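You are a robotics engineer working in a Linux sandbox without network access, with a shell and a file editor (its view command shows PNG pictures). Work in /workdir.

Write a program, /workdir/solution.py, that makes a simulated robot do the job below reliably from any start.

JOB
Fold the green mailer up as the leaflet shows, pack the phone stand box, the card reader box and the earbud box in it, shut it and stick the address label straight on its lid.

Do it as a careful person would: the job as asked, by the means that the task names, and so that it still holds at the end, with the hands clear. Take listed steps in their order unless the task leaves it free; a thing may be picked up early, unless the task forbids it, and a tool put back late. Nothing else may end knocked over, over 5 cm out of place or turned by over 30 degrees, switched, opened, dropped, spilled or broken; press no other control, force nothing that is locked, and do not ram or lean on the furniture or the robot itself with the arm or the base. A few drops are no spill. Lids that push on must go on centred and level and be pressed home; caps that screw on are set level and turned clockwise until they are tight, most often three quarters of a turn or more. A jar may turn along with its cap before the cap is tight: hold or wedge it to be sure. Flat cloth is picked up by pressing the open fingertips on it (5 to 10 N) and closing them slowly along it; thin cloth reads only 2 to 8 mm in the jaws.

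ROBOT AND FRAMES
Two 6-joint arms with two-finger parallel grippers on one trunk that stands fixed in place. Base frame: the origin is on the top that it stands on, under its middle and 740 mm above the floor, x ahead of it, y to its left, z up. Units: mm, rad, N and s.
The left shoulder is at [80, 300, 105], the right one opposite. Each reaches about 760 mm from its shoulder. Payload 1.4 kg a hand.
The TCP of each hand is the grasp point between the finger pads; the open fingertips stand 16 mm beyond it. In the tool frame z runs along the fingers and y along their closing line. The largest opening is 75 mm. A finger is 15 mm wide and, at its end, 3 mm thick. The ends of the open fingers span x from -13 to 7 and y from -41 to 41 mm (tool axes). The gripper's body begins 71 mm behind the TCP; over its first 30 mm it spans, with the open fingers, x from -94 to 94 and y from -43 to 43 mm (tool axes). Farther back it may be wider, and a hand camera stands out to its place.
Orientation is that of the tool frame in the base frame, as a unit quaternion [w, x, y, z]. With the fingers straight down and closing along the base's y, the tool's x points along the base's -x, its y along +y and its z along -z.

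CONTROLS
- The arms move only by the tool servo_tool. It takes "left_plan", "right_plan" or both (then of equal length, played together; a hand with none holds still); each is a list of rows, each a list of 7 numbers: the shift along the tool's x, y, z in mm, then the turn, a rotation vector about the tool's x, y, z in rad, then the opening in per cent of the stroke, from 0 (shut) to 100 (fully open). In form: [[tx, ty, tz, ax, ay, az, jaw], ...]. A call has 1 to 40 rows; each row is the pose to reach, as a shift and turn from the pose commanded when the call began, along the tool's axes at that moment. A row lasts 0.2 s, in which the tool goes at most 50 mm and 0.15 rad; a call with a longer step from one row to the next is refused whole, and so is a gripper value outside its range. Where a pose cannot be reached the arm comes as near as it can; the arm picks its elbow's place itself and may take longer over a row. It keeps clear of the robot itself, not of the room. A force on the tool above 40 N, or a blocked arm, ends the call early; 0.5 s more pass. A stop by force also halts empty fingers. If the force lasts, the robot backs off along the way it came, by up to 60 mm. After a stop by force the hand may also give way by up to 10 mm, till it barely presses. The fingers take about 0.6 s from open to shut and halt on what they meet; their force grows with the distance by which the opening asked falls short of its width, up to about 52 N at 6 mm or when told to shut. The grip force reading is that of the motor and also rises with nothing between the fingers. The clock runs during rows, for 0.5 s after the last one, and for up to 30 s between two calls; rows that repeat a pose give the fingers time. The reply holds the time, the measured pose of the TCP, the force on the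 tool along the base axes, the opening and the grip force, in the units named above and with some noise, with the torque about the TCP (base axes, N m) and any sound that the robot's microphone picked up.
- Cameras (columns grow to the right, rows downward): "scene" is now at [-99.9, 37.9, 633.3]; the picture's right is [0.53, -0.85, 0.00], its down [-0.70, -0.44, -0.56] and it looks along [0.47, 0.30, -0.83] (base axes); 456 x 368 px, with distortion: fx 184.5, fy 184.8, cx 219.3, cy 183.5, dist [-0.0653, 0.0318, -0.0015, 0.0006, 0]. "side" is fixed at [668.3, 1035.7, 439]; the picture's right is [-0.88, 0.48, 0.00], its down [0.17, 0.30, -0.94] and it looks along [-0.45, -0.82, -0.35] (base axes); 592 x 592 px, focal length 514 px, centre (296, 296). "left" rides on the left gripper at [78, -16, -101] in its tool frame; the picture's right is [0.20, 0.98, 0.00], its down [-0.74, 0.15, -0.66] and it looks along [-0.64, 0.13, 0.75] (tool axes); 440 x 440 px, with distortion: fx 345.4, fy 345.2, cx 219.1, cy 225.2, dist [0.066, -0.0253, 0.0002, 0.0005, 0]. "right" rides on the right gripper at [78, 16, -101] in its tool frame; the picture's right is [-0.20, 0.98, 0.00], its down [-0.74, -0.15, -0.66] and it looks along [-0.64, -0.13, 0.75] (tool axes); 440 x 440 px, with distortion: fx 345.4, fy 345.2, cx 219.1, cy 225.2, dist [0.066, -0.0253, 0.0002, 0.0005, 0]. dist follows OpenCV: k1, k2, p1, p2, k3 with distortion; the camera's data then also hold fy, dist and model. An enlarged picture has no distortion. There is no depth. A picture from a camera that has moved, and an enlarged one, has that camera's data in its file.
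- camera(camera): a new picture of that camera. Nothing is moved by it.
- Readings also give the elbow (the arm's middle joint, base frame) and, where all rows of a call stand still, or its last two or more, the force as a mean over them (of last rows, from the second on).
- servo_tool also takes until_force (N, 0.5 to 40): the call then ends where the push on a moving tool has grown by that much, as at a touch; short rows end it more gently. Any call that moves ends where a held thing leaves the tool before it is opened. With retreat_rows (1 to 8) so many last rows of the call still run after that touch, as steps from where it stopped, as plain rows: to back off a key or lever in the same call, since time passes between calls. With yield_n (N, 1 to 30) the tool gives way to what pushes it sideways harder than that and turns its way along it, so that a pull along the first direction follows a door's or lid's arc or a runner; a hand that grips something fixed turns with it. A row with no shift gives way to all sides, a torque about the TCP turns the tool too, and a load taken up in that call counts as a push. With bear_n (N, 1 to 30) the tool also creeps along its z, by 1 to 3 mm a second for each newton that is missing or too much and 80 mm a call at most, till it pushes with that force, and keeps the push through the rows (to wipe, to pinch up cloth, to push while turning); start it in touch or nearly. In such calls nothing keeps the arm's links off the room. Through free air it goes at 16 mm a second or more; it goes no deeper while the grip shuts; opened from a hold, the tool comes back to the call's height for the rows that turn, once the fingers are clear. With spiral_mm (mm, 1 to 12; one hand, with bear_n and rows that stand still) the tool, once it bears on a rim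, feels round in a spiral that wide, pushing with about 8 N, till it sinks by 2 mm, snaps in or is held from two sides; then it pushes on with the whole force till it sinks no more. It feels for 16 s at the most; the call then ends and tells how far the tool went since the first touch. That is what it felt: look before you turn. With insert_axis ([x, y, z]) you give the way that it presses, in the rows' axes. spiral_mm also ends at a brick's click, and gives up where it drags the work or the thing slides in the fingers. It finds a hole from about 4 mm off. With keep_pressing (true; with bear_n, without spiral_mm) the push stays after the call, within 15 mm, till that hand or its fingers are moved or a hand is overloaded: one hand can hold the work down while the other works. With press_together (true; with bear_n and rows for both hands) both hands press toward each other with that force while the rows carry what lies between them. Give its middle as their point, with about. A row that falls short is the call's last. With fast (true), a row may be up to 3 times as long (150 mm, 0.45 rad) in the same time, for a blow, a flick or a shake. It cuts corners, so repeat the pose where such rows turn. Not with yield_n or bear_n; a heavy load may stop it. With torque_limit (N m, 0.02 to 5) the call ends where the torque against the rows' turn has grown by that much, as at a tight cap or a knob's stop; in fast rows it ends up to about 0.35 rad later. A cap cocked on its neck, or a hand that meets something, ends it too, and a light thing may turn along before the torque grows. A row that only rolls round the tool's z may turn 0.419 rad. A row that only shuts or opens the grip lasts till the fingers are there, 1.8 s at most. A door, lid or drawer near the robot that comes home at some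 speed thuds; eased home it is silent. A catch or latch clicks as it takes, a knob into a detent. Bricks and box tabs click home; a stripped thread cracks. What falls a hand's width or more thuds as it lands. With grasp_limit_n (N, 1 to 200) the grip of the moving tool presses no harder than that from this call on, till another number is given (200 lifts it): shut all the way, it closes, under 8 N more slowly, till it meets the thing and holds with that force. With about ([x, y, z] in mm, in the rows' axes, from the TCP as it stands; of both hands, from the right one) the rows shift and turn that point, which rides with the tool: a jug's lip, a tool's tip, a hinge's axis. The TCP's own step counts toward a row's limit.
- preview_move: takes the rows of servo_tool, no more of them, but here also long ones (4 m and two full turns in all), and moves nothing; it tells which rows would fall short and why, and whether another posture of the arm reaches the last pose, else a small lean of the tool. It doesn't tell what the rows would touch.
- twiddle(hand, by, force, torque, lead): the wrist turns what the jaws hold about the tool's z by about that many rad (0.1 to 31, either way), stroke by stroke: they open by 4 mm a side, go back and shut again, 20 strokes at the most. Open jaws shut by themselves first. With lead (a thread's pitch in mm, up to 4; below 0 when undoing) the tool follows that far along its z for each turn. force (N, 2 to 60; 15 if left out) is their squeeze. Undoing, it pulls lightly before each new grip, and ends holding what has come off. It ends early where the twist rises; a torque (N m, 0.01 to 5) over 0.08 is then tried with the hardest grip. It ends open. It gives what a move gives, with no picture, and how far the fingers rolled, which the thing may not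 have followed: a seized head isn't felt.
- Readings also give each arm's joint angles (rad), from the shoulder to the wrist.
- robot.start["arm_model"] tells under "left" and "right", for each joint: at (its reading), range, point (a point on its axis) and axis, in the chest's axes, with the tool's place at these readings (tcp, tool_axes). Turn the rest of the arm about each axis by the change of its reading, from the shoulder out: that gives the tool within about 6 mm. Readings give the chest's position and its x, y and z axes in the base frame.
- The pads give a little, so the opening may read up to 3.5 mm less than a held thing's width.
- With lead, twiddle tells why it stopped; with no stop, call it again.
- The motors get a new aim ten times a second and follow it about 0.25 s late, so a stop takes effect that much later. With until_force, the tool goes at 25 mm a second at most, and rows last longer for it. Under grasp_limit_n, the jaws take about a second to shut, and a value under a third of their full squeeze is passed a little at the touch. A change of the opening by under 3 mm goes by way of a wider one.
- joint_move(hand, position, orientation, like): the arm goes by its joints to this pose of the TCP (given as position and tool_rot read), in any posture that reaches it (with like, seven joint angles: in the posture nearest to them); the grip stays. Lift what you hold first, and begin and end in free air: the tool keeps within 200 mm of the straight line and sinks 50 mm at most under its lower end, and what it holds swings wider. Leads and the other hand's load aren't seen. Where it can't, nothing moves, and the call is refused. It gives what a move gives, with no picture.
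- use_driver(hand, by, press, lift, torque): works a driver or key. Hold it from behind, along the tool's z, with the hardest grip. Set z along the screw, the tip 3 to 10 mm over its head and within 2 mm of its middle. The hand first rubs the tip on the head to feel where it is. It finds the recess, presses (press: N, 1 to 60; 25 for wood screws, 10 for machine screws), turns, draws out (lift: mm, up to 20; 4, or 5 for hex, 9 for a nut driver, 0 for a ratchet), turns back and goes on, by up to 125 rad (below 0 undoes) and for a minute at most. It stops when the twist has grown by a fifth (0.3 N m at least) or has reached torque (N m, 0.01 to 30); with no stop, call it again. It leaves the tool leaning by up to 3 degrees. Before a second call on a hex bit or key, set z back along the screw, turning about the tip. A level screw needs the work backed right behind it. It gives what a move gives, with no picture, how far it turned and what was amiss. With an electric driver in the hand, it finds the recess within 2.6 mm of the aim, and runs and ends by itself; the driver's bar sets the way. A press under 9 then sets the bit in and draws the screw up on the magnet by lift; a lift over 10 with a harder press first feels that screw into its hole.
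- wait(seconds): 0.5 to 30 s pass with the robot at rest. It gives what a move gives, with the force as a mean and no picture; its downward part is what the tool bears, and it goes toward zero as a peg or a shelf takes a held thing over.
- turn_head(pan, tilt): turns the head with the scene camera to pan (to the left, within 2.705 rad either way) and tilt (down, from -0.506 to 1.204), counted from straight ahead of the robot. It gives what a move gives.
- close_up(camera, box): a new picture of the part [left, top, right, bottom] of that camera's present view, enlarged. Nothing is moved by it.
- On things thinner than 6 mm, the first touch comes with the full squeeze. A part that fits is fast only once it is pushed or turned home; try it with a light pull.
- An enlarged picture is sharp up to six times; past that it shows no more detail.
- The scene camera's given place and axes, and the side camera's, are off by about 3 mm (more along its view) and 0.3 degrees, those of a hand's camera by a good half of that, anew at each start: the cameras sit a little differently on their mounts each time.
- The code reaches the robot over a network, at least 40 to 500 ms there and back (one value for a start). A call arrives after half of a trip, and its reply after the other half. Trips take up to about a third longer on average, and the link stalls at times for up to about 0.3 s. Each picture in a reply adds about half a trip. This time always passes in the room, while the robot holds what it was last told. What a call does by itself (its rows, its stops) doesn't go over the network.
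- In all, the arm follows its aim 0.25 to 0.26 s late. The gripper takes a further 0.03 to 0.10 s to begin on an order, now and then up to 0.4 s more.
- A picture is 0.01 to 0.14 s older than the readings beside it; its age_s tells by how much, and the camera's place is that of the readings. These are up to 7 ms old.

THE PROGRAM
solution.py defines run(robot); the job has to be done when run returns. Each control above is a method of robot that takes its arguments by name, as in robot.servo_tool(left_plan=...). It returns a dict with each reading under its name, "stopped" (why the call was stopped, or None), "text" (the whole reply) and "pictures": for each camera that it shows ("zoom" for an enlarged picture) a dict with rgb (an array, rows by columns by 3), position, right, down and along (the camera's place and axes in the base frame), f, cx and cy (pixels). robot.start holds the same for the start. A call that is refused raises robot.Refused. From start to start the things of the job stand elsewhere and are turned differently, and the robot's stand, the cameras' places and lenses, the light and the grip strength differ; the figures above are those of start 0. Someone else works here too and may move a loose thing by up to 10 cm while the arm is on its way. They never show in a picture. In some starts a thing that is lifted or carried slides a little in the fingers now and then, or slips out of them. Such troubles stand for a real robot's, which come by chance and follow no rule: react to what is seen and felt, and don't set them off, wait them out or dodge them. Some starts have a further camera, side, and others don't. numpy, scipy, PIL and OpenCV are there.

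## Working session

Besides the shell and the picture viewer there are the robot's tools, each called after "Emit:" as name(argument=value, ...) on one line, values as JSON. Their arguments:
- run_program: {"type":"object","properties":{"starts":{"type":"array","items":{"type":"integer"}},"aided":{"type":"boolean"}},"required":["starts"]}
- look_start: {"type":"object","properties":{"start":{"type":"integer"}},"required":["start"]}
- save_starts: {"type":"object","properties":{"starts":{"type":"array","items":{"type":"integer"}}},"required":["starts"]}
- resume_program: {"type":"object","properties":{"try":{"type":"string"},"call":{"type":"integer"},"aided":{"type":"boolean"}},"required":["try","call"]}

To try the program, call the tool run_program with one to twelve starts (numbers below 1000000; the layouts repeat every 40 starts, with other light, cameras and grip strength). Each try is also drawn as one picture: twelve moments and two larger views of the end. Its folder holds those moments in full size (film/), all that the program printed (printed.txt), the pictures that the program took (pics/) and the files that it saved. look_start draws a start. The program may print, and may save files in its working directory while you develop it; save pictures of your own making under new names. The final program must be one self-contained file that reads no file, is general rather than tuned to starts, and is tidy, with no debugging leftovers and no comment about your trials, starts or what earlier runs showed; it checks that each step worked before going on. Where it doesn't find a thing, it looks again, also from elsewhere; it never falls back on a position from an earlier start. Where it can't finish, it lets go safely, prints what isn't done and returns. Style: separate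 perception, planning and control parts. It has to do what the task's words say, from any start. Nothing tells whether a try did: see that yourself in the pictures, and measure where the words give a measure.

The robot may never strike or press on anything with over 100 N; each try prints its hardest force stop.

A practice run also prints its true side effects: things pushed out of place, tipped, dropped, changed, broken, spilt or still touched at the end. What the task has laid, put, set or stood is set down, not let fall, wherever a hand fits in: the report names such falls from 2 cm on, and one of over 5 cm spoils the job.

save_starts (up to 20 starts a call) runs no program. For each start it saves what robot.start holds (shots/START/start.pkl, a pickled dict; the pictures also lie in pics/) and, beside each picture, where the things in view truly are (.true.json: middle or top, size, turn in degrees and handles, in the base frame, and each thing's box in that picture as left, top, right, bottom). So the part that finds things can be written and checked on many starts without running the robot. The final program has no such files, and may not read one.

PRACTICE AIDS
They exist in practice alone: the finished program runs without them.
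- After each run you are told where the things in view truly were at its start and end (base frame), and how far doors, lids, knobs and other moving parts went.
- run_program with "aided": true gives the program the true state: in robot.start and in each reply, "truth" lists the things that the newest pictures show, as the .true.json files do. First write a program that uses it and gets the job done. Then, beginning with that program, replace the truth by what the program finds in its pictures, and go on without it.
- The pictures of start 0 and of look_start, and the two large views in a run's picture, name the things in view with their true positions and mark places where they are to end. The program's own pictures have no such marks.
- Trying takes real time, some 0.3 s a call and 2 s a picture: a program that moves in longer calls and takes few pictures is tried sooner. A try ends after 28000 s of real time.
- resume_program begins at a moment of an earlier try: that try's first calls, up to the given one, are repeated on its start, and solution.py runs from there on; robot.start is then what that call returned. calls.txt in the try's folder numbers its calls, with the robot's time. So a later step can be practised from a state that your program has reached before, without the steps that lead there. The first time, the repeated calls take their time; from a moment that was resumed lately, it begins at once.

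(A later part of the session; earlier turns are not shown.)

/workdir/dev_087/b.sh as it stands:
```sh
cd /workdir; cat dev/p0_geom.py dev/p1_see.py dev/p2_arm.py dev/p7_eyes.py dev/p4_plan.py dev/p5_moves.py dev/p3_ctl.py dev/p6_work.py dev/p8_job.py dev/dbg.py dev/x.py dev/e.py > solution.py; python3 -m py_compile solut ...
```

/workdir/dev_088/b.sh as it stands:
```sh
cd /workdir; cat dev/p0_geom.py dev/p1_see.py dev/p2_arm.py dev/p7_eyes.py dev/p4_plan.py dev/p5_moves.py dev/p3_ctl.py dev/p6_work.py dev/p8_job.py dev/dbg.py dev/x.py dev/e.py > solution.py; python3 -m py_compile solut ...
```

```bash
cd /workdir; sh dev/b.sh; cat dev/p4_plan.py
```

```text
# ----------------------------------------------------------------------------
# Planning, part 1: what is in the way. Things are prisms, the robot is balls.
# ----------------------------------------------------------------------------

FAR = 25.0  # clearances are not told apart beyond this
PILE = flat_pose(7, 0, np.pi / 2, CARD)  # where the boxes are piled in the mailer


class Solid:
    """A convex outline drawn out along the z of a pose."""

    def __init__(self, T, outline, low, high):
        self.pose, self.outline, self.low, self.high = T, np.asarray(outline, float), low, high
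        self.back = inv(T).astype(np.float32)
        self.normals = (FAN.T @ self.back[:2, :3]).astype(np.float32)
        self.extents = ((self.outline - self.back[:2, 3]) @ FAN).max(0).astype(np.float32)[:, None]
        self.middle = apply(T, [*self.outline.mean(0), (low + high) / 2])
        self.radius = np.hypot(np.linalg.norm(self.outline - self.outline.mean(0), axis=1).max(), (high - low) / 2)

    @property
    def corners(self):
        return apply(self.pose, [(*xy, z) for xy in self.outline for z in (self.low, self.high)])

    def clearance(self, centres, radii):
        """Which balls come near, and how near."""
        rise = np.abs(centres @ self.back[2, :3] + (self.back[2, 3] - (self.low + self.high) / 2)) - (self.high - self.low) / 2
        near = np.flatnonzero(rise - radii < FAR)
        rise = rise[near]
        aside = (self.normals @ centres[near].T - self.extents).max(0)
        return near, np.where((rise > 0) & (aside > 0), np.hypot(rise, aside), np.maximum(rise, aside)) - radii[near]


def rectangle(length, width):
    return np.array([(1, 1), (-1, 1), (-1, -1), (1, -1)]) * [length / 2, width / 2]


class Box(Solid):
    """A box of a length, width and height that stands on the plane of its pose."""

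    def __init__(self, T, size):
        super().__init__(T, rectangle(*size[:2]), 0, size[2])
        self.size = size


def card_solids(place, angles):
    return {name: Solid(T, PANELS[name].outline, 0, CARD) for name, T in panel_poses(place, angles).items()}


def card_balls(place, angles):
    """Rows of centre and radius that cover the mailer roughly."""
    solids = card_solids(place, angles).values()
    return np.array([(*(solid.middle + (corner - solid.middle) * t), 22) for solid in solids for corner in solid.corners[::2] for t in (0.3, 0.65, 1)])


def hand_balls():
    """Rows of x, y, z in the tool frame with the jaws shut, radius, and the side of the finger that carries the ball."""
    balls = []
    for side in (1, -1):
        corners = finger_points(0, side).reshape(len(FINGER), 4, 3)
        for z in (TIP, 8, 0, -8, -16, -24, -33, -42, -51):
            section = np.array([[np.interp(-z, -FINGER[:, 0], corners[:, i, k]) for k in range(3)] for i in range(4)])
            points = section if z > -10 else [*section, section[[0, 2]].mean(0), section[[1, 3]].mean(0)]
            balls += [(*p, 0, side) for p in points]
        balls += [(x, side * 13, -58, 14, side) for x in (-82, -57, -31, -5)]
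    balls += [(x, y, -68, 14, 0) for x in (-85, -57, -31, -5) for y in (-31, 0, 31)]
    balls += [(-44, 0, z, 34, 0) for z in (-100, -130, -160)] + [(-82, 0, -88, 22, 0)]
    return np.array(balls, float)


HAND = hand_balls()
ARM_RADII = np.array([20, 7, 7, 7, 7, 35, 35, 32, 36, 34, 34, 34, 34, 38, 46, 38, 38, 38, 40])
TIP_RANGE = np.r_[TIP - HAND[:, 2], np.full(len(ARM_RADII), 120.0)]
# Balls are blown up the more, the farther they are from the fingertips, for the doubt in their place.
RADII = (np.r_[HAND[:, 3], ARM_RADII] + np.clip(TIP_RANGE / 25, 0, 4)).astype(np.float32)
IS_TIP = TIP_RANGE < 10
IS_FINGER = np.r_[HAND[:, 4] != 0, np.zeros(len(ARM_RADII), bool)] & (TIP_RANGE < 62)
COARSE = np.flatnonzero((RADII > 6) | (TIP_RANGE == 0) | (TIP_RANGE == 24) | (TIP_RANGE == 49))
POLE = np.array([(0, 0, 20, 48), (0, 0, 65, 38)] + [(-155 * t, 0, 100 + 430 * t, 24) for t in np.linspace(0, 1, 16)]
                + [(-160, 0, 570, 25), (-150, 0, 630, 75)], float)


def arm_balls(kin, q, opening):
    """Centres of the balls of hand and arm, for true joint angles."""
    T, places, turns = kin.chain(q)
    local = HAND[:, :3] + np.outer(HAND[:, 4], EY) * opening / 2
    camera = np.array([84, -17 * kin.side, -108])
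    local = np.vstack([local, camera, np.linspace((56, -13 * kin.side, -109), (2, -5 * kin.side, -110), 4)])
    hand = local @ np.swapaxes(T[..., :3, :3], -1, -2) + T[..., None, :3, 3]
    shoulder, elbow, wrist, centre = (places[..., i, :] for i in range(1, 5))
    under = -kin.side * turns[..., 4, :]
    fore = (wrist - elbow) / np.hypot(kin.FORE, kin.CRANK)
    crank = elbow + 58 * np.cross(fore, turns[..., 2, :]) + 25 * fore
    links = [centre - 55 * under, centre - 85 * under, (wrist + centre) / 2 - 35 * under, wrist]
    links += [wrist + (crank - wrist) * t for t in (0.2, 0.4, 0.6, 0.8, 1.0)] + [elbow]
    links += [elbow + (shoulder - elbow) * t for t in (0.25, 0.5, 0.75, 1.0)]
    return np.concatenate([hand, np.stack(links, -2)], -2).astype(np.float32)


def coarse(centres):
    """Rows of centre and radius that stand for an arm, in one pose or many, as an obstacle."""
    centres = centres[..., COARSE, :]
    return np.c_[centres.reshape(-1, 3), np.broadcast_to(np.maximum(RADII[COARSE], 10), centres.shape[:-1]).ravel()]


def distance_to_balls(points, balls):
    """How far each point lies from the nearest of some balls."""
    power = np.c_[-2 * balls[:, :3], (balls[:, :3] ** 2).sum(1) - (balls[:, 3] + 20) ** 2].T
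    parts = np.array_split(np.c_[points, np.ones(len(points), np.float32)], 1 + len(points) * len(balls) // 200000)
    nearest = balls[np.concatenate([(part @ power).argmin(1) for part in parts])]
    return np.linalg.norm(points - nearest[:, :3], axis=1) - nearest[:, 3]


def thinned(balls):
    """The same balls without those that nearly coincide with others."""
    return balls[np.unique(np.round(balls / [7, 7, 7, 2]), axis=0, return_index=True)[1]]


def clearance(centres, solids, touch=(), grip=()):
    """The least clearance of each of some arm poses from the table and some solids.

    The fingertips may touch what is named in `touch`, the whole fingers what is named in `grip`."""
    count = len(centres)
    flat, radii = centres.reshape(-1, 3), np.tile(RADII, count)
    least = np.minimum(flat[:, 2] - radii, FAR)
    if "table" in touch:
        least[np.tile(IS_TIP, count)] = FAR
    low, high = centres.min(0).min(0) - 60, centres.max(0).max(0) + 60
    for name, solid in solids.items():
        if np.linalg.norm(np.clip(solid.middle, low, high) - solid.middle) < solid.radius:
            near, free = solid.clearance(flat, radii)
            if name in touch or name in grip:
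                free[(IS_FINGER if name in grip else IS_TIP)[near % len(RADII)]] = FAR
            least[near] = np.minimum(least[near], free)
    return least.reshape(count, -1).min(1)


def ball_clearance(centres, balls):
    """The least clearance of each of some arm poses from some lists of balls."""
    free = distance_to_balls(centres[:, COARSE].reshape(-1, 3), np.vstack(balls).astype(np.float32))
    return (free.reshape(len(centres), -1) - np.maximum(RADII[COARSE], 10)).min(1)


def load_clearance(T, load, solids, balls=()):
    """The least clearance of some points of the tool frame, in each of some tool poses."""
    points = (load @ np.swapaxes(T[:, :3, :3], 1, 2) + T[:, None, :3, 3]).reshape(-1, 3).astype(np.float32)
    balls = np.vstack([POLE, *balls])
    least = np.minimum(points[:, 2], (np.linalg.norm(points[:, None] - balls[:, :3], axis=2) - balls[:, 3]).min(1))
    for solid in solids.values():
        near, free = solid.clearance(points, np.zeros(len(points)))
        least[near] = np.minimum(least[near], free)
    return np.minimum(least.reshape(len(T), -1).min(1), FAR)


def foot_plate(kin):
    return np.float32([(kin.base[0] + 5, kin.base[1] + y, 20) for y in np.linspace(-130, 130, 7)])


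def shoulder_rim(kin):
    """Balls round the casing of a shoulder, under which a rising panel would be caught."""
    return [(*(kin.base[:2] + 66 * np.array([np.cos(a), np.sin(a)])), 55, 30) for a in np.arange(14) * np.pi / 7]


def robot_clearance(kin, centres, balls=()):
    """How far each arm pose keeps from the pole, the other arm's foot and some balls, and its hand from its own foot and upper arm."""
    mine = COARSE[COARSE < len(HAND) + 7]
    plate = foot_plate(kin)
    column = np.concatenate([centres[:, -4:], np.broadcast_to(plate, (len(centres), *plate.shape))], 1)
    distance = np.linalg.norm(centres[:, mine, None] - column[:, None], axis=-1) - np.float32([48, 48, 48, 68] + [50] * len(plate))
    far_foot = [(kin.base[0], y - kin.base[1], z, r) for y, z, r in ((-65, 42, 46), (0, 105, 74), (65, 42, 46))]
    return np.minimum((distance.min(2) - RADII[mine]).min(1), ball_clearance(centres, [POLE, far_foot, *balls]))


# ----------------------------------------------------------------------------
# Planning, part 2: choosing tool poses and ways through free air
# ----------------------------------------------------------------------------

def tool_axes(bearing, dip, roll=0.0):
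    """Tool axes for fingers that point along a bearing and dip under the level, all in degrees.

    With no roll the camera is uppermost and the jaws close levelly; at 90 they close in the upright plane."""
    a, b, c = (np.radians(v)[..., None] for v in np.broadcast_arrays(*map(np.float64, (bearing, dip, roll))))
    ahead = np.cos(a) * EX + np.sin(a) * EY
    z, up = np.cos(b) * ahead - np.sin(b) * EZ, np.sin(b) * ahead + np.cos(b) * EZ
    x = np.cos(c) * up + np.sin(c) * np.cross(z, up)
    return np.stack([x, np.cross(z, x), z], -1).reshape(-1, 3, 3)


def grid(*values):
    return [v.ravel() for v in np.meshgrid(*values, indexing="ij")]


def all_axes(dips):
    """Tool axes spread evenly over all bearings and rolls."""
    bearings = [np.linspace(0, 360, max(1, int(26 * np.cos(np.radians(dip)))), endpoint=False) for dip in dips]
    return np.vstack([tool_axes(*grid(b, dip, np.arange(0, 360, 18))) for b, dip in zip(bearings, dips)])


ANY_AXES = all_axes((90, 77, 64, 51, 38, 25, 12))


def poses_at(axes_, point, spot):
    """The tool poses with these axes that put a spot of the tool at a point."""
    T = np.zeros((len(axes_), 4, 4))
    T[:, :3, :3], T[:, 3, 3] = axes_, 1
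    T[:, :3, 3] = point - (axes_ @ np.asarray(spot, float)[..., None])[..., 0]
    return T


def tip_corners(opening, side):
    """Corners of one fingertip, or with side 0 of both."""
    return np.vstack([finger_points(opening, s)[0] for s in ((side,) if side else (1, -1))])


def touching(axes_, point, push, opening=0.0, side=0):
    """The tool poses in which a fingertip, pushing along a direction, just meets a face at a point."""
    corners = tip_corners(opening, side)
    lead = ((push @ axes_) @ (corners - corners.mean(0)).T).max(1)
    return poses_at(axes_, point - lead[:, None] * push, corners.mean(0))


class Station:
    """One stop of a move: the tool poses to choose from, in the mailer's frame, and what holds there."""

    def __init__(self, poses, opening, angles, touch=(), grip=(), push=None, spot=(0, 0, TIP), bias=0.0, tag=None, keep=False, press=0.0):
        self.poses, self.opening, self.angles = poses, opening, angles
        self.touch, self.grip, self.push, self.spot, self.tag = touch, grip, push, np.array(spot, float), tag
        self.bias = np.broadcast_to(bias, len(poses))
        self.keep = keep  # the choice made at the station before holds here too
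        self.place = None  # where the mailer lies by then, if it is moved
        self.things = {}  # the things that have been moved by then
        self.press = press  # how hard the fingertips are pressed down
        self.swing = 1.2  # how far a joint may turn on the way here
        self.pose = None

    def like(self, poses, **changes):
        other = Station(poses, self.opening, self.angles, self.touch, self.grip, None, self.spot, keep=True)
        other.__dict__.update(changes)
        return other


class Room:
    """The arms' models, the mailer's place and the other things, as a plan sees them."""

    def __init__(self, kins, place, things):
        self.kins, self.place, self.things = kins, place, things
        self.table, self.fixtures = np.float32(rectangle(2000, 2000)), {}
        self.filled = 0.0  # how high the boxes are piled in the mailer
        self.caution = 0.0  # how much more room the arms leave the robot
        self.barred = []  # hands and joint angles to which no way was found

    def solids(self, angles, place=None):
        place = self.place if place is None else place
        pile = {"pile": Box(place @ PILE, (100, 55, self.filled))} if self.filled else {}
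        return {**self.fixtures, **self.things, **pile, **card_solids(place, angles)}

    def at(self, place):
        """The same room with the mailer lying elsewhere."""
        room = copy.copy(self)
        room.place = place
        return room

    def without(self, *names):
        room = copy.copy(self)
        room.things = {name: thing for name, thing in self.things.items() if name not in names}
        return room

    def inland(self, point):
        """How far a point lies within the table's edge."""
        return cv2.pointPolygonTest(self.table, (float(point[0]), float(point[1])), True)

    def bears(self, *spots, margin=10):
        """Whether the table lies under some spots of the mailer's frame, so that they can be pressed on."""
        return all(self.inland(apply(self.place, (*xy, 0))) > margin for xy in spots)

    def card_gaps(self, place, angles):
        """How far the mailer keeps from tipping off the table, from the fixtures, from the robot with its raised parts, and from each thing."""
        robot = np.vstack([POLE, *([(*kin.base, 78), *shoulder_rim(kin)] for kin in self.kins.values())])
        panels, points = card_solids(place, angles).values(), blank_points(place, angles)

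        def least(solids, centres, radii=0.0):
            return min([FAR] + [solid.clearance(centres, radii + np.zeros(len(centres)))[1].min(initial=FAR) for solid in solids])

        gaps = [self.inland(apply(place, (0 if self.filled else -20, 0, 0))) - 40, least(self.fixtures.values(), points),
                least([panel for panel in panels if panel.corners[:, 2].max() > 12], robot[:, :3], robot[:, 3])]
        for thing in self.things.values():
            rim = np.linspace(thing.corners, np.roll(thing.corners, 2, 0), 7).reshape(-1, 3)
            gaps.append(least(panels, np.vstack([rim, rim * [1, 1, 0.5]])))
            if gaps[-1] < 1:
                gaps[-1] = min(gaps[-1], distance_to_blank(rim[:, :2], [place], angles).min())
        return np.array(gaps)

    def card_clearance(self, place, angles):
        return self.card_gaps(place, angles).min()

    def standing_room(self, angles, box):
        """How far a box on the table keeps from the robot's feet and all other things."""
        rim = np.linspace(box.corners[::2], np.roll(box.corners[::2], 1, 0), 6).reshape(-1, 3) + EZ
        feet = np.vstack([POLE[:1], *[[(*xyz, 42) for xyz in foot_plate(kin)] for kin in self.kins.values()]])
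        least = (np.linalg.norm(rim[:, None, :2] - feet[:, :2], axis=2) - feet[:, 3]).min()
        for solid in self.solids(angles).values():
            least = solid.clearance(rim, np.zeros(len(rim)))[1].min(initial=least)
        return min(least, self.inland(box.middle) - 40)

    def place_at(self, station):
        return self.place if station.place is None else station.place

    def rate(self, hand, station, which, balls=()):
        """The cost of some of a station's poses, endless where they cannot be taken, and their joint angles."""
        kin, T = self.kins[hand], self.place_at(station) @ station.poses[which]
        q, slack = kin.solve(T)[0], kin.slack(T)
        cost = np.full(len(T), np.inf)
        for barred in (each for whose, each in self.barred if whose == hand):
            slack[np.abs(q - barred).max(1) < 0.45] = 0
        ok = np.flatnonzero((slack > 0.04) & (np.abs(q[:, 4] - np.pi / 2) < 1.35) & np.isfinite(station.bias[which]))
        if len(ok):
            centres = arm_balls(kin, q[ok], station.opening)
            free = clearance(centres, {**self.solids(station.angles, station.place), **station.things}, station.touch, station.grip)
            ok, centres, free = ok[free > 0], centres[free > 0], free[free > 0]
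        if len(ok):
            if station.press:
                centres = arm_balls(kin, q[ok] + kin.yielding(q[ok], -station.press * EZ, station.spot), station.opening)
            apart = robot_clearance(kin, centres, balls) - self.caution - 7 * (station.tag in ("above", "near"))
            cost[ok] = np.where(apart > 0, 3 * np.exp(-free / 5) + 3 * np.exp(-np.abs(apart) / 9), np.inf)
            cost[ok] += 2 * np.exp(-slack[ok] / 0.08) + station.bias[which][ok]
        return cost, q

    def chain(self, hand, stations, balls=(), turn=0.42):
        """Picks one pose at each station so that the tool turns little between them. Returns the cost."""
        trail, which, total, q = [], None, None, None
        for before, station in zip([None] + stations, stations):
            if before is None:
                which, origin = np.arange(len(station.poses)), None
                total, q = self.rate(hand, station, which, balls)
            elif station.keep:
                cost, q_now = self.rate(hand, station, which, balls)
                origin, total, q = np.arange(len(which)), total + np.where(np.abs(q_now - q).max(1) < station.swing, cost, np.inf), q_now
            else:
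                a, b = before.poses[which, :3, :3].reshape(-1, 9), station.poses[:, :3, :3].reshape(-1, 9)
                apart = np.sqrt(np.maximum(3 - a @ b.T, 0))
                which = np.flatnonzero(apart.min(0) < turn)
                cost, q_now = self.rate(hand, station, which, balls)
                which, cost, q_now = (v[np.isfinite(cost)] for v in (which, cost, q_now))
                apart = apart[:, which]
                jump = np.abs(q[:, None, 3:] - q_now[None, :, 3:]).max(2)
                ways = np.where((apart < turn) & (jump < 0.8), total[:, None] + 6 * apart ** 2 + 2 * jump ** 2, np.inf)
                origin, total, q = ways.argmin(0), ways.min(0) + cost, q_now
            best = np.argsort(total)[:250]
            best = best[np.isfinite(total[best])]
            if not len(best):
                self.stuck, self.trail = len(trail), trail
                return np.inf
            which, total, q = which[best], total[best], q[best]
            trail.append((which, None if origin is None else origin[best]))
        at = 0
        for station, (which, origin) in zip(stations[::-1], trail[::-1]):
            station.pose = station.poses[which[at]]
            at = None if origin is None else origin[at]
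        return total[0] / len(stations)

    def sweep(self, hand, stations):
        """The balls that an arm passes through at its chosen poses."""
        kin = self.kins[hand]
        return thinned(np.vstack([coarse(arm_balls(kin, kin.solve(self.place_at(s) @ s.pose)[0], s.opening)) for s in stations]))


def best_first(start, options, remaining, budget):
    """The steps that lead from a place on the table to one where nothing remains to be gone, or None.

    options(place) gives the cost, the end and the maker of each step; only so many makers are asked."""
    order, seen = itertools.count(), set()
    queue = [(0, next(order), 0, start, [], None)]
    while queue and budget:
        _, _, spent, place, steps, make = heapq.heappop(queue)
        cell = (*np.round(place[:2, 3] / 20), round(yaw_of(place) / 0.12))
        if cell in seen and remaining(place) > 0:
            continue
        if make:
            steps, budget = steps + [make()], budget - 1
            if steps[-1] is None:
                continue
        if remaining(place) <= 0:
            return steps
        seen.add(cell)
        for cost, end, make in options(place):
            heapq.heappush(queue, (spent + cost + 2 * remaining(end), next(order), spent + cost, end, steps, make))
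    return None


def route(kin, start, goal, openings, solids, balls, rng, caution, load=None):
    """True joint angles and jaw openings to pass through from start to goal in free air, or None.

    A tree of free ways grows from either end till the two meet. The load is points of what the hand carries, in the tool frame."""
    swings, ends, margin = np.array([450, 450, 400, 300, 220, 130]), np.array([start, goal]), 13

    def free(q, opening):
        centres = arm_balls(kin, q, opening)
        least = np.minimum(clearance(centres, solids), robot_clearance(kin, centres, balls) - 6 - caution)
        return least if load is None else np.minimum(least, load_clearance(kin.forward(q), load, solids, balls))

    def advance(a, b, jaws):
        """The free part of the straight way between two postures, and whether that is all of it."""
        q = np.linspace(a, b, 2 + int(np.abs(a - b) @ swings / 22))
        wanted = np.minimum((at_ends - 1.5 + np.abs(q[:, None] - ends) @ swings / np.where(at_ends < -3, 12, 30)).min(1), margin)
        for first in range(0, len(q), 20):
            part = slice(first, first + 20)
            blocked = np.any([free(q[part], jaw) < wanted[part] for jaw in set(jaws)], 0)
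            if blocked.any():
                return q[:first + blocked.argmax()], False
        return q, True

    def aim(end, count):
        """A posture to grow towards: at first one that is drawn back or raised, later any."""
        q = trees[end][rng.integers(len(trees[end])) * (count > 5)][0]
        if count < 6 or rng.random() < 0.4:
            T = kin.forward(q)
            way = (60 * EZ - 30 * T[:3, 2], -70 * T[:3, 2], 150 * EZ)[count // 2] if count < 6 else rng.normal(40 * EZ, 70)
            q = kin.solve(shift(way) @ T)[0]
        else:
            q = q + (ends[1 - end] - q) * rng.random() + rng.normal((0, -0.25, 0, 0, 0, 0), (0.5, 0.4, 0.5, 0.6, 0.6, 0.7))
        return np.clip(q, np.maximum(kin.low + 0.06, [-9, -9, 0.7, -9, 0.22, -9]), np.minimum(kin.high - 0.06, [9, 9, 9, 9, 2.92, 9]))

    def nearest(tree, q):
        return tree[np.argmin([np.linalg.norm((node[0] - q) * swings) for node in tree])]

    def branch(node):
        return [node] + branch(node[2]) if node else []

    at_ends = np.array([free(ends[[end]], openings[end])[0] for end in (0, 1)])
    trees = [[(ends[end], openings[end], None)] for end in (0, 1)]
    way = [trees[0][0], trees[1][0]] if advance(start, goal, openings)[1] else None
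    for count in range(900 * (way is None)):
        end, margin = count % 2, 13 if count < 400 else 6
        target = aim(end, count)
        parent = nearest(trees[end], target)
        q, whole = advance(parent[0], target, [openings[end]])
        if whole or len(q) > 4:
            trees[end].append((q[-1 if whole else -2], openings[end], parent))
            pair = [trees[end][-1], nearest(trees[1 - end], trees[end][-1][0])]
            q, whole = advance(pair[1][0], pair[0][0], openings)
            if whole:
                way = branch(pair[end])[::-1] + branch(pair[1 - end])
                break
            if len(q) > 4:
                trees[1 - end].append((q[-2], openings[1 - end], pair[1]))
    stops, at = [], 0
    while way and at < len(way) - 1:
        at = next(i for i in range(len(way) - 1, at, -1) if i == at + 1 or advance(way[at][0], way[i][0], (way[at][1], way[i][1]))[1])
        stops.append(way[at][:2])
    return stops or None
```

```bash
cd /workdir; for s in 109 95 97 101 108; do echo == $s; awk '/DONE lift_back/{f=1} /DONE stand_back/{f=0} f' runs/088_start$s/log.txt | grep -v "^   see" | grep -B2 -E "PLAN|stand_back:|noway|DONE" | grep -v "^--\|at call" | cut -c1-110 | head -$([ $s = 109 ] && echo 24 || echo 8); done; grep -n "def plan_fold_back" -A28 dev/p5_moves.py; grep -n "def best_plan\|def hold_down\|def with_holder" dev/p5_moves.py; grep -n "^def \|^[A-Z_]* =" dev/p5_moves.py | cut -d'(' -f1 | tr '\n' ' '
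```

```text
== 109
DONE lift_back call 252 t=543 cpu=19 [365. -31.] -23 front=89 back=39 fe+=-25 inner+=26 fe-=-26 inner-=16
PLAN right 1.1 b29 d12 -> b36 d38 hold [ 11. 140.]b-67 d51
   noway right [34. 23. 74. 63. 90.  0.] 25/125 [ 97.  38.  98.  51. 167.  25.] 17/9
stand_back: right hand out of reach, approached as far as the arm can: row 37 (row 37: the arm would meet the 
stand_back: right hand out of reach, approached as far as the arm can: row 1 (row 1: the arm would meet the ro
stand_back: right hand out of reach, approached as far as the arm can: row 1 (row 1: the arm would meet the ro
   noway right [ 96.  37. 100.  52. 167.  24.] 12/10 [34. 23. 52. 34. 90.  0.] 25/235
   noway right [ 96.  37. 100.  52. 167.  24.] 12/10 [ 25.   9. 103.  51.  74. -39.] 19/149
stand_back: there is no free way for the hands
stand_back: right hand out of reach, approached as far as the arm can: row 1 (row 1: the arm would meet the ro
   noway right [ 96.  37. 100.  52. 167.  24.] 12/10 [34. 23. 52. 34. 90.  0.] 25/235
   noway right [ 96.  37. 100.  52. 167.  24.] 12/10 [ 34. -11.  74.  63.  90.   0.] 25/144
stand_back: there is no free way for the hands
   noway right [ 97.  37. 100.  52. 167.  24.] 13/11 [34. 23. 52. 34. 90.  0.] 25/235
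   noway right [ 97.  37. 100.  52. 167.  24.] 13/11 [ 34. -11.  74.  63.  90.   0.] 25/144
stand_back: there is no free way for the hands
== 95
DONE lift_back call 238 t=511 cpu=17 [368. -34.] -25 front=88 back=41 fe+=-22 inner+=27 fe-=-24 inner-=15
PLAN right 1.7 b43 d12 -> b31 d25 hold [-14. 140.]b-67 d51
stand_back: right hand out of reach, approached as far as the arm can: row 6 (row 6: the arm would meet the ro
  grip [60  3 30] e [-1  3  2] f0 l0.0 w2.1 g51 [0 1 3] M[-2  2] y0 t0 
  slide [ 73 -27  30] e [ 12 -27   2] f0 l0.0 w2.1 g50 [3 7 4] M[ 12 -37] y10 t0 
PLAN left 1.3 b-43 d12 -> b-31 d25 hold [  11. -140.]b68 d51
   noway left [11. 23. 74. 63. 90.  0.] 25/143 [ 92.  11. 161. -67. 124. -63.] 8/22
   noway left [11. 23. 74. 63. 90.  0.] 25/143 [ 92.  11. 161. -67. 124. -63.] 8/22
== 97
DONE lift_back call 289 t=604 cpu=20 [372. -39.] -23 front=90 back=40 fe+=-23 inner+=27 fe-=-25 outer-=-2 inne
PLAN left 2.7 b-29 d12 -> b-31 d25 hold [  11. -140.]b68 d51
stand_back: left hand out of reach, approached as far as the arm can: row 8 (row 8: the arm would meet the rob
  grip [62  1 30] e [1 1 2] f0 l0.0 w1.8 g51 [2 3 3] M[-5 -1] y0 t0 
  slide [ 63 -73  29] e [  2 -73   1] f0 l0.0 w1.8 g51 [3 6 3] M[ -3 -73] y-2 t0 
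PLAN right 1.4 b16 d25 -> b18 d38 hold [ 11. 140.]b-67 d51
== 101
DONE lift_back call 340 t=676 cpu=39 [355. -80.] -16 front=88 back=40 fe+=-15 inner+=21 fe-=-14 inner-=23
PLAN right 1.2 b16 d25 -> b36 d38 hold [-14. 140.]b-67 d51
stand_back: right hand out of reach, approached as far as the arm can: row 12 (row 12: the arm would meet the 
PLAN right 1.4 b16 d25 -> b36 d38 hold [-14. 140.]b-67 d51
== 108
DONE lift_back call 222 t=437 cpu=15 [370. -39.] -22 front=90 back=41 fe+=-24 inner+=23 fe-=-25 inner-=17
PLAN right 1.0 b29 d12 -> b36 d38 hold [-14. 140.]b-67 d51
stand_back: right hand out of reach, approached as far as the arm can: row 7 (row 7: the arm would meet the ot
PLAN right 1.1 b29 d12 -> b36 d38 hold [-14. 140.]b-67 d51
   [13 45 49] e [3 0 3] f11 l0.6 w0.2 g37 [-4 -4  7] M[7 2] y3 t0 back=145 lid=10 be+=-20
   [13 45 48] e [3 0 1] f11 l0.6 w0.2 g37 [-3  0  5] M[7 2] y3 t0 back=147 lid=8 be+=-26
stand_back: the back panel is not seen
  grip [61 -2 30] e [-1 -2  2] f0 l0.0 w2.1 g51 [-6 -6  0] M[-1  2] y-0 t0 
492:def plan_fold_back(room, angles, most):
493-    """The lid sweeps over the floor, so the other hand holds a flat side wall. The arm that the lid points to can hardly get under it."""
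494-    def variants(side):
495-        moves = [fold_back(angles, -side * along, reach, most) for along in (78, 45) for reach in (115, 146)]
496-        for stations in moves:
497-            stations[0].bias = stations[0].bias + 20 * (abs(shoulder_on(room, side)[1]) < abs(shoulder_on(room, -side)[1]) - 50)
498-        return moves
499-
500-    def holds(stations, side):
501-        return hold_down(room, [(x, -side * y) for y in (120, 140, 160) for x in (10, 30, -15)], stations)
502-    return plan_move(room, variants, holds)
503-
504-
505-def plan_bend_front(room, angles):
506-    for most in (153, 149, 145):
507-        plan = plan_move(room, lambda side: [bend_front(angles, room.place, most)])
508-        if plan:
509-            return plan
510-    return None
511-
512-
513-def plan_crease_back(room, angles):
514-    def holds(stations, side):
515-        s, places = -work_side(stations), [(-82, 80), (-82, 50), (-90, 80), (-88, 125), (-88, 150), (-82, 0), (-82, -80), (-88, -140)]
516-        return hold_down(room, [(x, y * s) for x, y in places], [each for each in stations if each.tag in ("grip", "up")], "back")
517-
518-    if room_to_rise(room, angles, "back") < 2:
519-        return None
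520-    for most in (100, 90):
350:def hold_down(room, places, during, under="floor"):
7:SIDES = {"+": 1, "-": -1} 8:OVERFOLD = 151.0 9:PRESS = 25.0  # N with which the card is held on the table 10:SOFT = 48.0  # an inner wall that rests rolled over by more has a crease too soft to lift the outer wall 11:BITE = 17.0  # how far from a free edge a panel is pushed 13:FLAPS = {"front":  16:def opposite 20:def rest_after 25:def outward 30:def bearing_of 34:def face 40:def moved 47:def wall_at 53:def side_at 60:def poke 85:def pinch 104:def by_wall 124:def slide_by_wall 128:def bend_front 133:def crease_back 143:def curl_side 155:def drawn_back 161:def fold_back 173:def fold_ear 185:def fold_wing 194:def lean_lid 205:def bend_tuck 221:def tuck_in 249:LABEL_BEND =  252:def carry_label 282:def roll_side 318:def transfer 331:HOLD_AXES = all_axes 334:def drag 343:def drag_blank 350:def hold_down 368:def hold_ear 383:def back_stop 390:def dab_label 397:def places 402:BOTH =  403:FLAT_PLACES = places 404:BACK_PLACES = places 405:EAR_PLACES = places 406:SIDE_PLACES = {tag: places 407:WING_PLACES = {tag: places 408:PACK_PLACES = places 409:LID_PLACES = places 410:WORK_PLACES = [FLAT_PLACES[0], EAR_PLACES[0], SIDE_PLACES["+"][0], SIDE_PLACES["-"][0]] 413:BERTH = 25.0  # how far the boxes are kept from the blank 414:GOOD_PLAN = 2.8  # plans that cost more than this leave little room for error 424:def other 428:def side_of 433:def shoulder_on 438:def plan_move 460:def work_side 465:def from_side 471:def room_to_rise 476:def pinch_spots 482:def plan_pinch 492:def plan_fold_back 505:def plan_bend_front 513:def plan_crease_back 527:def plan_ear 533:def plan_side 541:def plan_curl 545:def plan_roll 560:def plan_lean_lid 565:def plan_wing 571:def plan_bend_tuck 577:def plan_tuck_in 587:SHUT =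 {"back": 90, "lid": 90, "tuck": 90, "wing+": 92, "wing-": 92} 588:LABEL_SPOT =  591:def label_source 596:def plan_label 607:def plan_dab 612:def plan_finish 617:def apart 622:def berths 652:def mailer_path 674:def plan_slide 683:def plan_transfer 694:def can_grip 699:def plan_pack 705:def lookouts 721:def blank_points 725:def distance_to_blank 732:def parking 743:def unhandiness 749:def shifts 754:def plan_drag 771:def plan_drag_blank 
```

```bash
cd /workdir; sed -n '155,172p;318,333p;397,470p;617,782p' dev/p5_moves.py
```

```text
def drawn_back(station, by):
    """A station and, before it, the same tool poses drawn back along the fingers."""
    first = station.like(moved(station.poses, -by * station.poses[:, :3, 2]), bias=station.bias, keep=False, tag="above")
    return [first, station.like(station.poses, tag=station.tag)]


def fold_back(angles, along, reach, most):
    """Folds the creased back wall far over by pushing on the lid just beyond its crease; the lid leads a little."""
    contact, first, name = (-reach, along), angles["back"], "lid" if reach > 128 else "back"
    stations = drawn_back(poke(name, angles, contact, short=8, tag="near"), 50)
    for a in np.linspace(first, most, 2 + int((most - first) / 12)):
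        lead = min(0.22 * min(a - first, 9 + 0.46 * a), 2.1 * (OVERFOLD - a))
        stations.append(poke(name, {**wall_at(angles, "back", a), "lid": lead * (name == "lid")}, contact))
    for station in stations[1:]:  # the hand may lift the lid a little as it comes in under it
        station.angles = {**station.angles, "back": max(station.angles["back"], first + 8)}
    return stations


def transfer(angles, size, source, targets, rise):
    """Takes a box across its width from one pose to one of some others, over which it comes down by a shift, all in the mailer's frame."""
    turn, lean, target = grid(np.arange(4) if size[0] < 60 else (0, 2), np.radians(np.arange(-45, 46, 9)), np.arange(len(targets)))
    grips = poses_at(np.array([rot(EZ * t * np.pi / 2) @ rot(EY * a) @ axes(-EZ, y=EY) for t, a in zip(turn, lean)]),
                     np.outer(4 + 6 * np.abs(lean), EZ), (1, 0, TIP))
    taken, put = source @ grips, np.array(targets)[target] @ grips
    wide, snug = min(size[1] + 22, FULL), size[1] + 9
    return [Station(moved(taken, 45 * EZ), wide, angles, bias=5 * lean ** 2 + target * 0.02, tag="above")] + [
        Station(poses, opening, angles, touch=("table",), grip=("pile",), keep=True, tag=tag) for poses, opening, tag in (
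            (taken, wide, "take"), (moved(taken, 40 * EZ), size[1], "lifted"), (moved(put, rise), size[1], "over"),
            (moved(put, 14 * EZ), size[1], "near"), (put, snug, "put"), (moved(put, rise), snug, "off"))]


HOLD_AXES = all_axes((90, 77, 64, 51, 40, 28))[::2]


def places(*each, sides=(1,)):
    return [flat_pose(x, y * side, np.radians(yaw) * side) for x, y, yaw in each for side in sides]


# Places for the mailer at which the arms' joints allow a move; some come with their mirror images.
BOTH = (1, -1)
FLAT_PLACES = places((370, -38, -23), (363, -82, -14), (368, 0, -25), (346, 20, -19), (320, 20, -20), (355, 80, -20), sides=BOTH) + places((310, 0, 0))
BACK_PLACES = places((370, -95, -17), (365, -80, -14), (345, -110, -25), (335, -60, -80), (320, -80, -90), (365, -90, 0), sides=BOTH)
EAR_PLACES = places((310, 0, 0), (335, 0, 0)) + places((320, 20, -20), sides=BOTH)
SIDE_PLACES = {tag: places((310, 0, 170), (300, -30, 180), (340, 0, 160), (300, -30, -160), (335, 20, 140), (300, 70, 152), sides=[-s]) for tag, s in SIDES.items()}
WING_PLACES = {tag: places((300, 0, 0), (300, 70, 0), (290, 90, 180), (280, -95, 150), (290, 60, -30), sides=[-s]) for tag, s in SIDES.items()}
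PACK_PLACES = places((280, 0, -140), (290, 50, -100), (300, 90, -50), sides=BOTH)
LID_PLACES = places((290, -90, -150), (325, -80, -130), (345, 80, -30), (290, -110, 0), sides=BOTH)
WORK_PLACES = [FLAT_PLACES[0], EAR_PLACES[0], SIDE_PLACES["+"][0], SIDE_PLACES["-"][0]]


BERTH = 25.0  # how far the boxes are kept from the blank
GOOD_PLAN = 2.8  # plans that cost more than this leave little room for error


class Plan:
    """Which hand works along which stations, and where the other holds the mailer."""

    def __init__(self, cost, hand, stations, holder=None):
        self.cost, self.hand, self.stations, self.holder = cost, hand, stations, holder


def other(hand):
    return HANDS[1 - HANDS.index(hand)]


def side_of(room, hand):
    """On which side of the mailer a hand works when the arms do not cross."""
    return np.sign(room.kins[hand].side * room.place[1, 1])


def shoulder_on(room, side):
    """Where the shoulder of the hand that works on a side lies, in the mailer's frame."""
    return apply(inv(room.place), room.kins[max(HANDS, key=lambda hand: side * side_of(room, hand))].base)


def plan_move(room, variants, holds=None):
    """The best of some variants of a move, each a list of stations, with either hand; None if there is none.

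    holds(stations) gives the stations of the hand that keeps the mailer still meanwhile."""
    found = []
    for hand in HANDS:
        for stations in variants(side_of(room, hand)):
            cost = room.chain(hand, stations)
            if np.isfinite(cost):
                found.append(Plan(cost, hand, stations))
    best = None
    for plan in sorted(found, key=lambda p: p.cost)[:5]:
        if best is not None and plan.cost > best.cost - 0.5:
            break
        if holds is not None:
            plan.holder = holds(plan.stations, side_of(room, plan.hand))
            plan.cost += 0.5 * room.chain(other(plan.hand), plan.holder, [room.sweep(plan.hand, plan.stations)]) if plan.holder else np.inf
        if plan.cost < (np.inf if best is None else best.cost):
            best = plan
    return best


def work_side(stations):
    """On which side of the mailer's middle line a move ends."""
    return 1 if apply(stations[-1].pose, (0, 0, TIP))[1] > 0 else -1


def from_side(stations, side):
    """The same stations with the hand on one side of the mailer's middle line."""
    stations[0].bias = np.where(side * (stations[0].poses @ [0, 0, -80, 1])[:, 1] >= 0, stations[0].bias, np.inf)
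    return stations


def apart(a, b):
    """How far the mailer's parts go between two places, roughly."""
    return np.hypot(*(a - b)[:2, 3]) + 150 * abs(wrap(yaw_of(a) - yaw_of(b)))


def berths(room, angles, liked, planner, rng, effort):
    """Places for the mailer at which a planner succeeds: the liked ones, then others wherever both arms reach, the near and good ones first.

    Boxes may lie there. The planner is asked about so many of those others at the most."""
    bare, poor = room.without(*ITEMS), []

    def free(each):
        return (place for place in sorted(each, key=lambda place: apart(room.place, place)) if bare.card_clearance(place, angles) > 5)

    def littered(place):
        return room.card_clearance(place, angles) < 5

    def rated(each):
        return ((plan.cost, place) for place in each if (plan := planner(room.at(place))))

    def scattered(count):
        spots = rng.uniform((130, -420, -np.pi), (480, 420, np.pi), (count, 3))
        reach = np.array([np.linalg.norm(spots[:, :2] - kin.base[:2], axis=1) for kin in room.kins.values()])
        return free(flat_pose(*spot) for spot in spots[(reach.min(0) > 180) & (reach.max(0) < 770)])

    others = rated(itertools.islice(itertools.chain.from_iterable(map(scattered, (200, 600, 1800, 3600))), effort))
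    for group in itertools.chain(([each] for each in rated(sorted(free(liked), key=littered))), iter(lambda: list(itertools.islice(others, 3)), [])):
        for cost, place in sorted(group, key=lambda each: each[0] + apart(room.place, each[1]) / 250 + littered(each[1])):
            if cost < GOOD_PLAN:
                yield place
            else:
                poor.append((cost, place))
    yield from (place for _, place in sorted(poor, key=lambda each: each[0]))


def mailer_path(room, angles, goal):
    """Places, close together, by which the mailer gets to a goal with its front wall in reach all the way; or None."""
    wanted = [2, 2, 2] + [10] * len(room.things)
    least = np.min([room.card_gaps(room.place, angles) - 0.5, np.maximum(room.card_gaps(goal, angles) - 0.5, 2), wanted], 0)
    held = slide_by_wall(angles, [goal])[3]

    def passable(place):
        held.place = place
        return all(room.card_gaps(place, angles) >= least) and any(np.isfinite(room.rate(hand, held, slice(None))[0]).any() for hand in HANDS)

    def leg(a, b):
        path = [blend(a, b, t) for t in np.linspace(0, 1, 2 + int(apart(a, b) / 35))[1:]]
        return path if all(map(passable, path)) else None

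    def options(a):
        ends = [goal] + [shift((x, y, 0)) @ a @ flat_pose(0, 0, yaw) for x, y, yaw in itertools.product((-45, 0, 45), (-45, 0, 45), (-0.35, 0, 0.35))]
        return [(10 + apart(a, b), b, lambda b=b: leg(a, b)) for b in ends]

    legs = best_first(room.place, options, lambda place: apart(place, goal) - 0.01, 500) if passable(goal) else None
    return legs and [place for each in legs for place in each]


def plan_slide(room, angles, path):
    """Plans to move the mailer as far along a path as one grip allows."""
    for count in sorted({int(np.ceil(share * len(path))) for share in (1, 0.8, 0.62, 0.45, 0.3, 0.15)}, reverse=True):
        plan = plan_move(room, lambda side: [slide_by_wall(angles, path[:count])])
        if plan:
            return plan
    return None


def plan_transfer(room, angles, name, targets, rise=40 * EZ):
    """Plans to put a box down at one of some poses in the base frame."""
    box, back = room.things[name], inv(room.place)

    def variants(side):
        stations = transfer(angles, box.size, back @ box.pose, [back @ T for T in targets], rise)
        stations[3].swing = np.inf
        return [stations]
    return plan_move(room.without(name), variants)


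def can_grip(room, angles, name):
    box = room.things[name]
    return bool(plan_move(room.without(name), lambda side: [transfer(angles, box.size, inv(room.place) @ box.pose, [np.eye(4)], EZ)[:3]]))


def plan_pack(room, angles, name):
    if not room.bears(PILE[:2, 3], margin=35):
        return None
    return plan_transfer(room, angles, name, [room.place @ PILE @ flat_pose(0, 0, yaw, room.filled) for yaw in (0, np.pi)], 12 * EX + (78 - room.filled) * EZ)


def lookouts(room, angles, hand, mount, aims, distances, rng, balls=(), count=400):
    """True joint angles, well clear of everything, at which a hand's camera looks down at one of some points."""
    turned = ANY_AXES[rng.integers(len(ANY_AXES), size=5 * count)]
    sight = unit(mount[:3, :3] @ [0, -0.25, 1])
    turned = turned[(turned @ sight)[:, 2] < -0.6][:count]
    spots = mount[:3, 3] + rng.uniform(*distances, (len(turned), 1)) * sight
    T = poses_at(turned, np.asarray(aims)[rng.integers(len(aims), size=len(turned))], spots)
    kin = room.kins[hand]
    q = kin.solve(T)[0]
    q = q[(kin.slack(T) > 0.1) & (np.abs(q[:, 4] - np.pi / 2) < 1.1) & (T[:, 2, 3] > 110)]
    if not len(q):
        return q
    centres = arm_balls(kin, q, FULL)
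    return q[np.minimum(clearance(centres, room.solids(angles)), robot_clearance(kin, centres, balls)) >= FAR - 1]


def blank_points(place, angles):
    return np.vstack([apply(T, np.c_[PANELS[name].outline, np.zeros(len(PANELS[name].outline))]) for name, T in panel_poses(place, angles).items()])


def distance_to_blank(xy, places, angles):
    """How far some points lie from the table that the mailer covers at the nearest of some places."""
    points = np.c_[xy, np.zeros(len(xy))]
    covers = [(solid.corners[:, :2] @ FAN).max(0) for solid in card_solids(IDENTITY, angles).values()]
    return np.min([((apply(inv(place), points)[:, :2] @ FAN) - extents).max(1) for place in places for extents in covers], 0)


def parking(room, angles, ground, name, places):
    """Poses on bare table where a box is out of the way of a blank at some places."""
    box, xy = room.things[name], np.column_stack(grid(np.arange(75, 700, 25), np.arange(-750, 751, 25)))
    away = distance_to_blank(xy, places, angles) - box.radius
    free = np.min([np.linalg.norm(xy - thing.middle[:2], axis=1) - thing.radius for thing in room.things.values() if thing is not box], 0, initial=1e3)
    way = np.linalg.norm(xy - box.middle[:2], axis=1)
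    cost = way / 400 + 4 * np.exp(-away / 35) + unhandiness(room, xy)
    cost[(ground.room_at(xy) < box.radius + 5) | (free < box.radius + 25) | (away < BERTH + 3) | (way < 30)] = np.inf
    return [flat_pose(*xy[i], yaw) for i in np.argsort(cost)[:30:3] if np.isfinite(cost[i]) for yaw in np.arange(4) * np.pi / 4]


def unhandiness(room, xy):
    """How badly some points lie for the hands."""
    reach = np.array([np.linalg.norm(xy - kin.base[:2], axis=1) - 310 for kin in room.kins.values()])
    return np.maximum(reach / 120, -reach / 100).min(0) ** 4 + 4 * np.exp((100 - np.linalg.norm(xy, axis=1)) / 40)


def shifts(*lengths):
    length, bearing = grid(lengths, np.radians(np.arange(0, 360, 20)))
    return length[:, None] * np.c_[np.cos(bearing), np.sin(bearing), 0 * bearing]


def plan_drag(room, angles, name, places):
    """Plans to draw a box towards a handier spot or, if it can be gripped as it is, away from the blank at some places."""
    box, rest, ways = room.things[name], room.without(name), np.vstack([np.zeros(3), shifts(50, 90, 130)])
    ends = (box.middle + ways)[:, :2]
    cost = np.log(0.3 + unhandiness(room, ends)) + np.linalg.norm(ways, axis=1) / 400
    if can_grip(room, angles, name):
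        cost += np.maximum(BERTH + 15 + box.radius - distance_to_blank(ends, places, angles), 0) / 15
        cost[cost > cost[0] - 0.3] = np.inf
    cost[0], least = np.inf, min(rest.standing_room(angles, box) - 1, 8)
    for way in ways[[i for i in np.argsort(cost)[:25] if np.isfinite(cost[i])]]:
        if all(rest.standing_room(angles, Box(shift(way * t) @ box.pose, box.size)) > least for t in (0.2, 0.4, 0.6, 0.8, 1)):
            plan = plan_move(room, lambda side: [drag(room, angles, name, way)])
            if plan:
                return plan
    return None


def plan_drag_blank(room, angles):
    """Plans to draw the flat blank a short way, to where its front wall can be pinched up. It may push a box along."""
    bare = room.without(*ITEMS)
    least = np.minimum(bare.card_gaps(room.place, {}) - 0.5, 4)
    for way in sorted(shifts(45, 60, 80, 110), key=lambda way: np.linalg.norm(way) + 0.3 * np.linalg.norm((shift(way) @ room.place - FLAT_PLACES[0])[:3, 3])):
        path = [shift(way * t) @ room.place for t in np.linspace(0, 1, 5)]
        if (room_to_rise(bare.at(path[-1]), angles, "front") > 10 and all(all(bare.card_gaps(place, {}) >= least) for place in path)
                and plan_pinch(bare.at(path[-1]), angles, "front")):
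            plan = plan_move(room, lambda side: [drag_blank(angles, path)])
            if plan:
                return plan
    return None
```

```bash
cd /workdir; for s in 95 97 98 100 101 104 105 108 116 91; do echo -n "$s: "; awk '/DONE lift_back/{f=1} /DONE stand_back/{print; f=0} f' runs/088_start$s/log.txt | grep -E "PLAN|DONE" | sed 's/call.*cpu=[0-9]*//; s/front=.*//; s/hold.*//' | tr '\n' ' '; echo; done; cat dev/paper.py | cut -c1-220
```

```text
95: DONE lift_back  [368. -34.] -25  PLAN right 1.7 b43 d12 -> b31 d25  PLAN left 1.3 b-43 d12 -> b-31 d25  PLAN right 1.2 b16 d25 -> b36 d38  DONE stand_back  [387. -96.] -12  
97: DONE lift_back  [372. -39.] -23  PLAN left 2.7 b-29 d12 -> b-31 d25  PLAN right 1.4 b16 d25 -> b18 d38  DONE stand_back  [ 343. -110.] -22  
98: DONE lift_back  [361. -80.] -15  PLAN right 1.0 b16 d25 -> b36 d38  DONE stand_back  [375. -84.] -10  
100: DONE lift_back  [367. -35.] -24  PLAN right 1.1 b16 d25 -> b18 d38  DONE stand_back  [ 350. -116.] -23  
101: DONE lift_back  [355. -80.] -16  PLAN right 1.2 b16 d25 -> b36 d38  PLAN right 1.4 b16 d25 -> b36 d38  DONE stand_back  [359. -82.] -13  
104: DONE lift_back  [358. -79.] -16  PLAN right 1.0 b16 d25 -> b36 d38  DONE stand_back  [366. -80.] -10  
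105: DONE lift_back  [360. -34.] -24  PLAN right 1.0 b29 d12 -> b36 d38  PLAN left 1.6 b-43 d12 -> b-31 d25  DONE stand_back  [ 375. -128.] -37  
108: DONE lift_back  [370. -39.] -22  PLAN right 1.0 b29 d12 -> b36 d38  PLAN right 1.1 b29 d12 -> b36 d38  PLAN left 0.7 b-18 d38 -> b-18 d38  DONE stand_back  [376. -77.] -16  
116: DONE lift_back  [ 216. -193.] -155  PLAN left 1.0 b29 d12 -> b31 d25  DONE stand_back  [ 251. -207.] -140  
91: DONE lift_back  [473. 286.] -27  PLAN left 2.8 b0 d25 -> b0 d25  DONE stand_back  [481. 281.] -30  
"""paper run: planning only. usage: paper.py start|ckfile [firsttag]"""
from lib2 import *
from t72 import label_of
exec(open('/workdir/dev/e.py').read())
W={'w':2.0}
def send(s,rows,**o):
    for h,e in rows.items():
        a=s.arm[h]; a.q_aim,a.give,a.jaw=e[-1]; a.q=a.q_aim.copy(); a.opening=a.jaw if a.jaw>0.5 else W['w']*W.get(h,0)
    W['t']=W.get('t',0)+0.2*len(e)+1
Arm.regain=lambda s:False; Arms.send=send; Arms.wait=lambda s,t:W.__setitem__('t',W.get('t',0)+t); Arms.settle=lambda *a,**k:None
class PE(Eyes):
    def track(s,*a,**k): return True
    fit=find_box=sees_top=choose=track
    Ground.add=lambda *a:None
    hand_view=head_view=whole_view=turn_head=lambda s,*a:None
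    doubt=lambda s,n:0
def wrapw(name,w):
    f=getattr(Hands,name)
    def g(s,plan,*a):
        W['w']=w(s,*a); W[plan.hand]=1; W[other(plan.hand)]=0
        return f(s,plan,*a)
    setattr(Hands,name,g)
_th=Hands.take_hold
def th(s,h,*a): W['w']=2.0; W[h]=1; W[other(h)]=4.5*(a[-1]=='ear'); return _th(s,h,*a)
Hands.take_hold=th
wrapw('transfer',lambda s,n:ITEMS[n].size[1]); wrapw('pinch',lambda s,*a:50); wrapw('take_label',lambda s:0); wrapw('roll',lambda s,t:9); wrapw('fold',lambda s,*a:0); wrapw('drag',lambda s,*a:0)
class PX(X):
    def press(s,h,T,f,spot=None): s.step(h,[Goal(T)]); return T
    def trace(s,*a): pass
    def seat_tabs(s,*a): s.let_go(); s.expect({'back':89,'lid':s.angles['lid']+2}); return True
    def look(s,*a,**k): s.refresh()
    def look_round(s): s.refresh()
    def locate(s,*a): s.refresh()
    def confirm(s,h,least):
        s.expect({n:max(a+6,s.angles[n]) for n,a in least.items()})
        if 'back ear+' in least: s.expect({'back':s.angles['back']-10*(s.angles['back']>60)})
        if least.get('back')==25: s.expect({'back':40})
        for n in least:
            if 'ear' in n: s.expect({n:87})
    def snap(s,*a,**k): pass
    tell=obs=snap
    def shows(s,*a): return not s.failures
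    def slide(s,plan): X.slide(s,plan); P=s.room.place; print('    slid',plan.hand,np.round(P[:2,3]),'%.0f'%np.degrees(yaw_of(P)))
    def fetch(s,n,p):
        a=s.eyes.belief[n]; r=X.fetch(s,n,p); print('    fetch',n[:5],np.round(a[:2]),r,np.round(s.eyes.belief[n][:2])); return r
    def do(s,tag,f,*a,tries=4,go_on=False):
        if tag in s.done or tag=='survey': return
        s.arms.robot=type('R',(),{'Refused':KeyError})
        t=time.time(); s.attempt(f,*a,tries=min(tries,3)); s.done.append(tag); P=s.room.place
        print('DONE',tag,np.round(P[:2,3]),'%.0f'%np.degrees(yaw_of(P)),'cpu %.0f sim %.0f'%(time.time()-t,W.get('t',0)),flush=True)
        s.robot=s.arms.robot=s.eyes.robot=None; dump((s,0,{}),'/tmp/pp/%s_%s.pkl'%(NAME,tag.replace(' ','_')))
        if tag==os.environ.get('LAST'): sys.exit()
    @staticmethod
    def get(robot,v=0): return robot
def from_ck(f):
    c=undump(f)[0]; adapt(c); fix(c); c.__class__=PX; c.eyes.__class__=PE; c.verbose=int(os.environ.get('V',0)); c.refresh(); return c
if __name__=='__main__':
    os.makedirs('/tmp/pp',exist_ok=True); os.chdir('/tmp/pp'); f=sys.argv[1]; NAME=f.split('/')[-2][-7:] if 'runs' in f else f.split('/')[-1].split('_')[0]
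    try: main(from_ck(f))
    except Trouble as e: print('FAIL',e)
```

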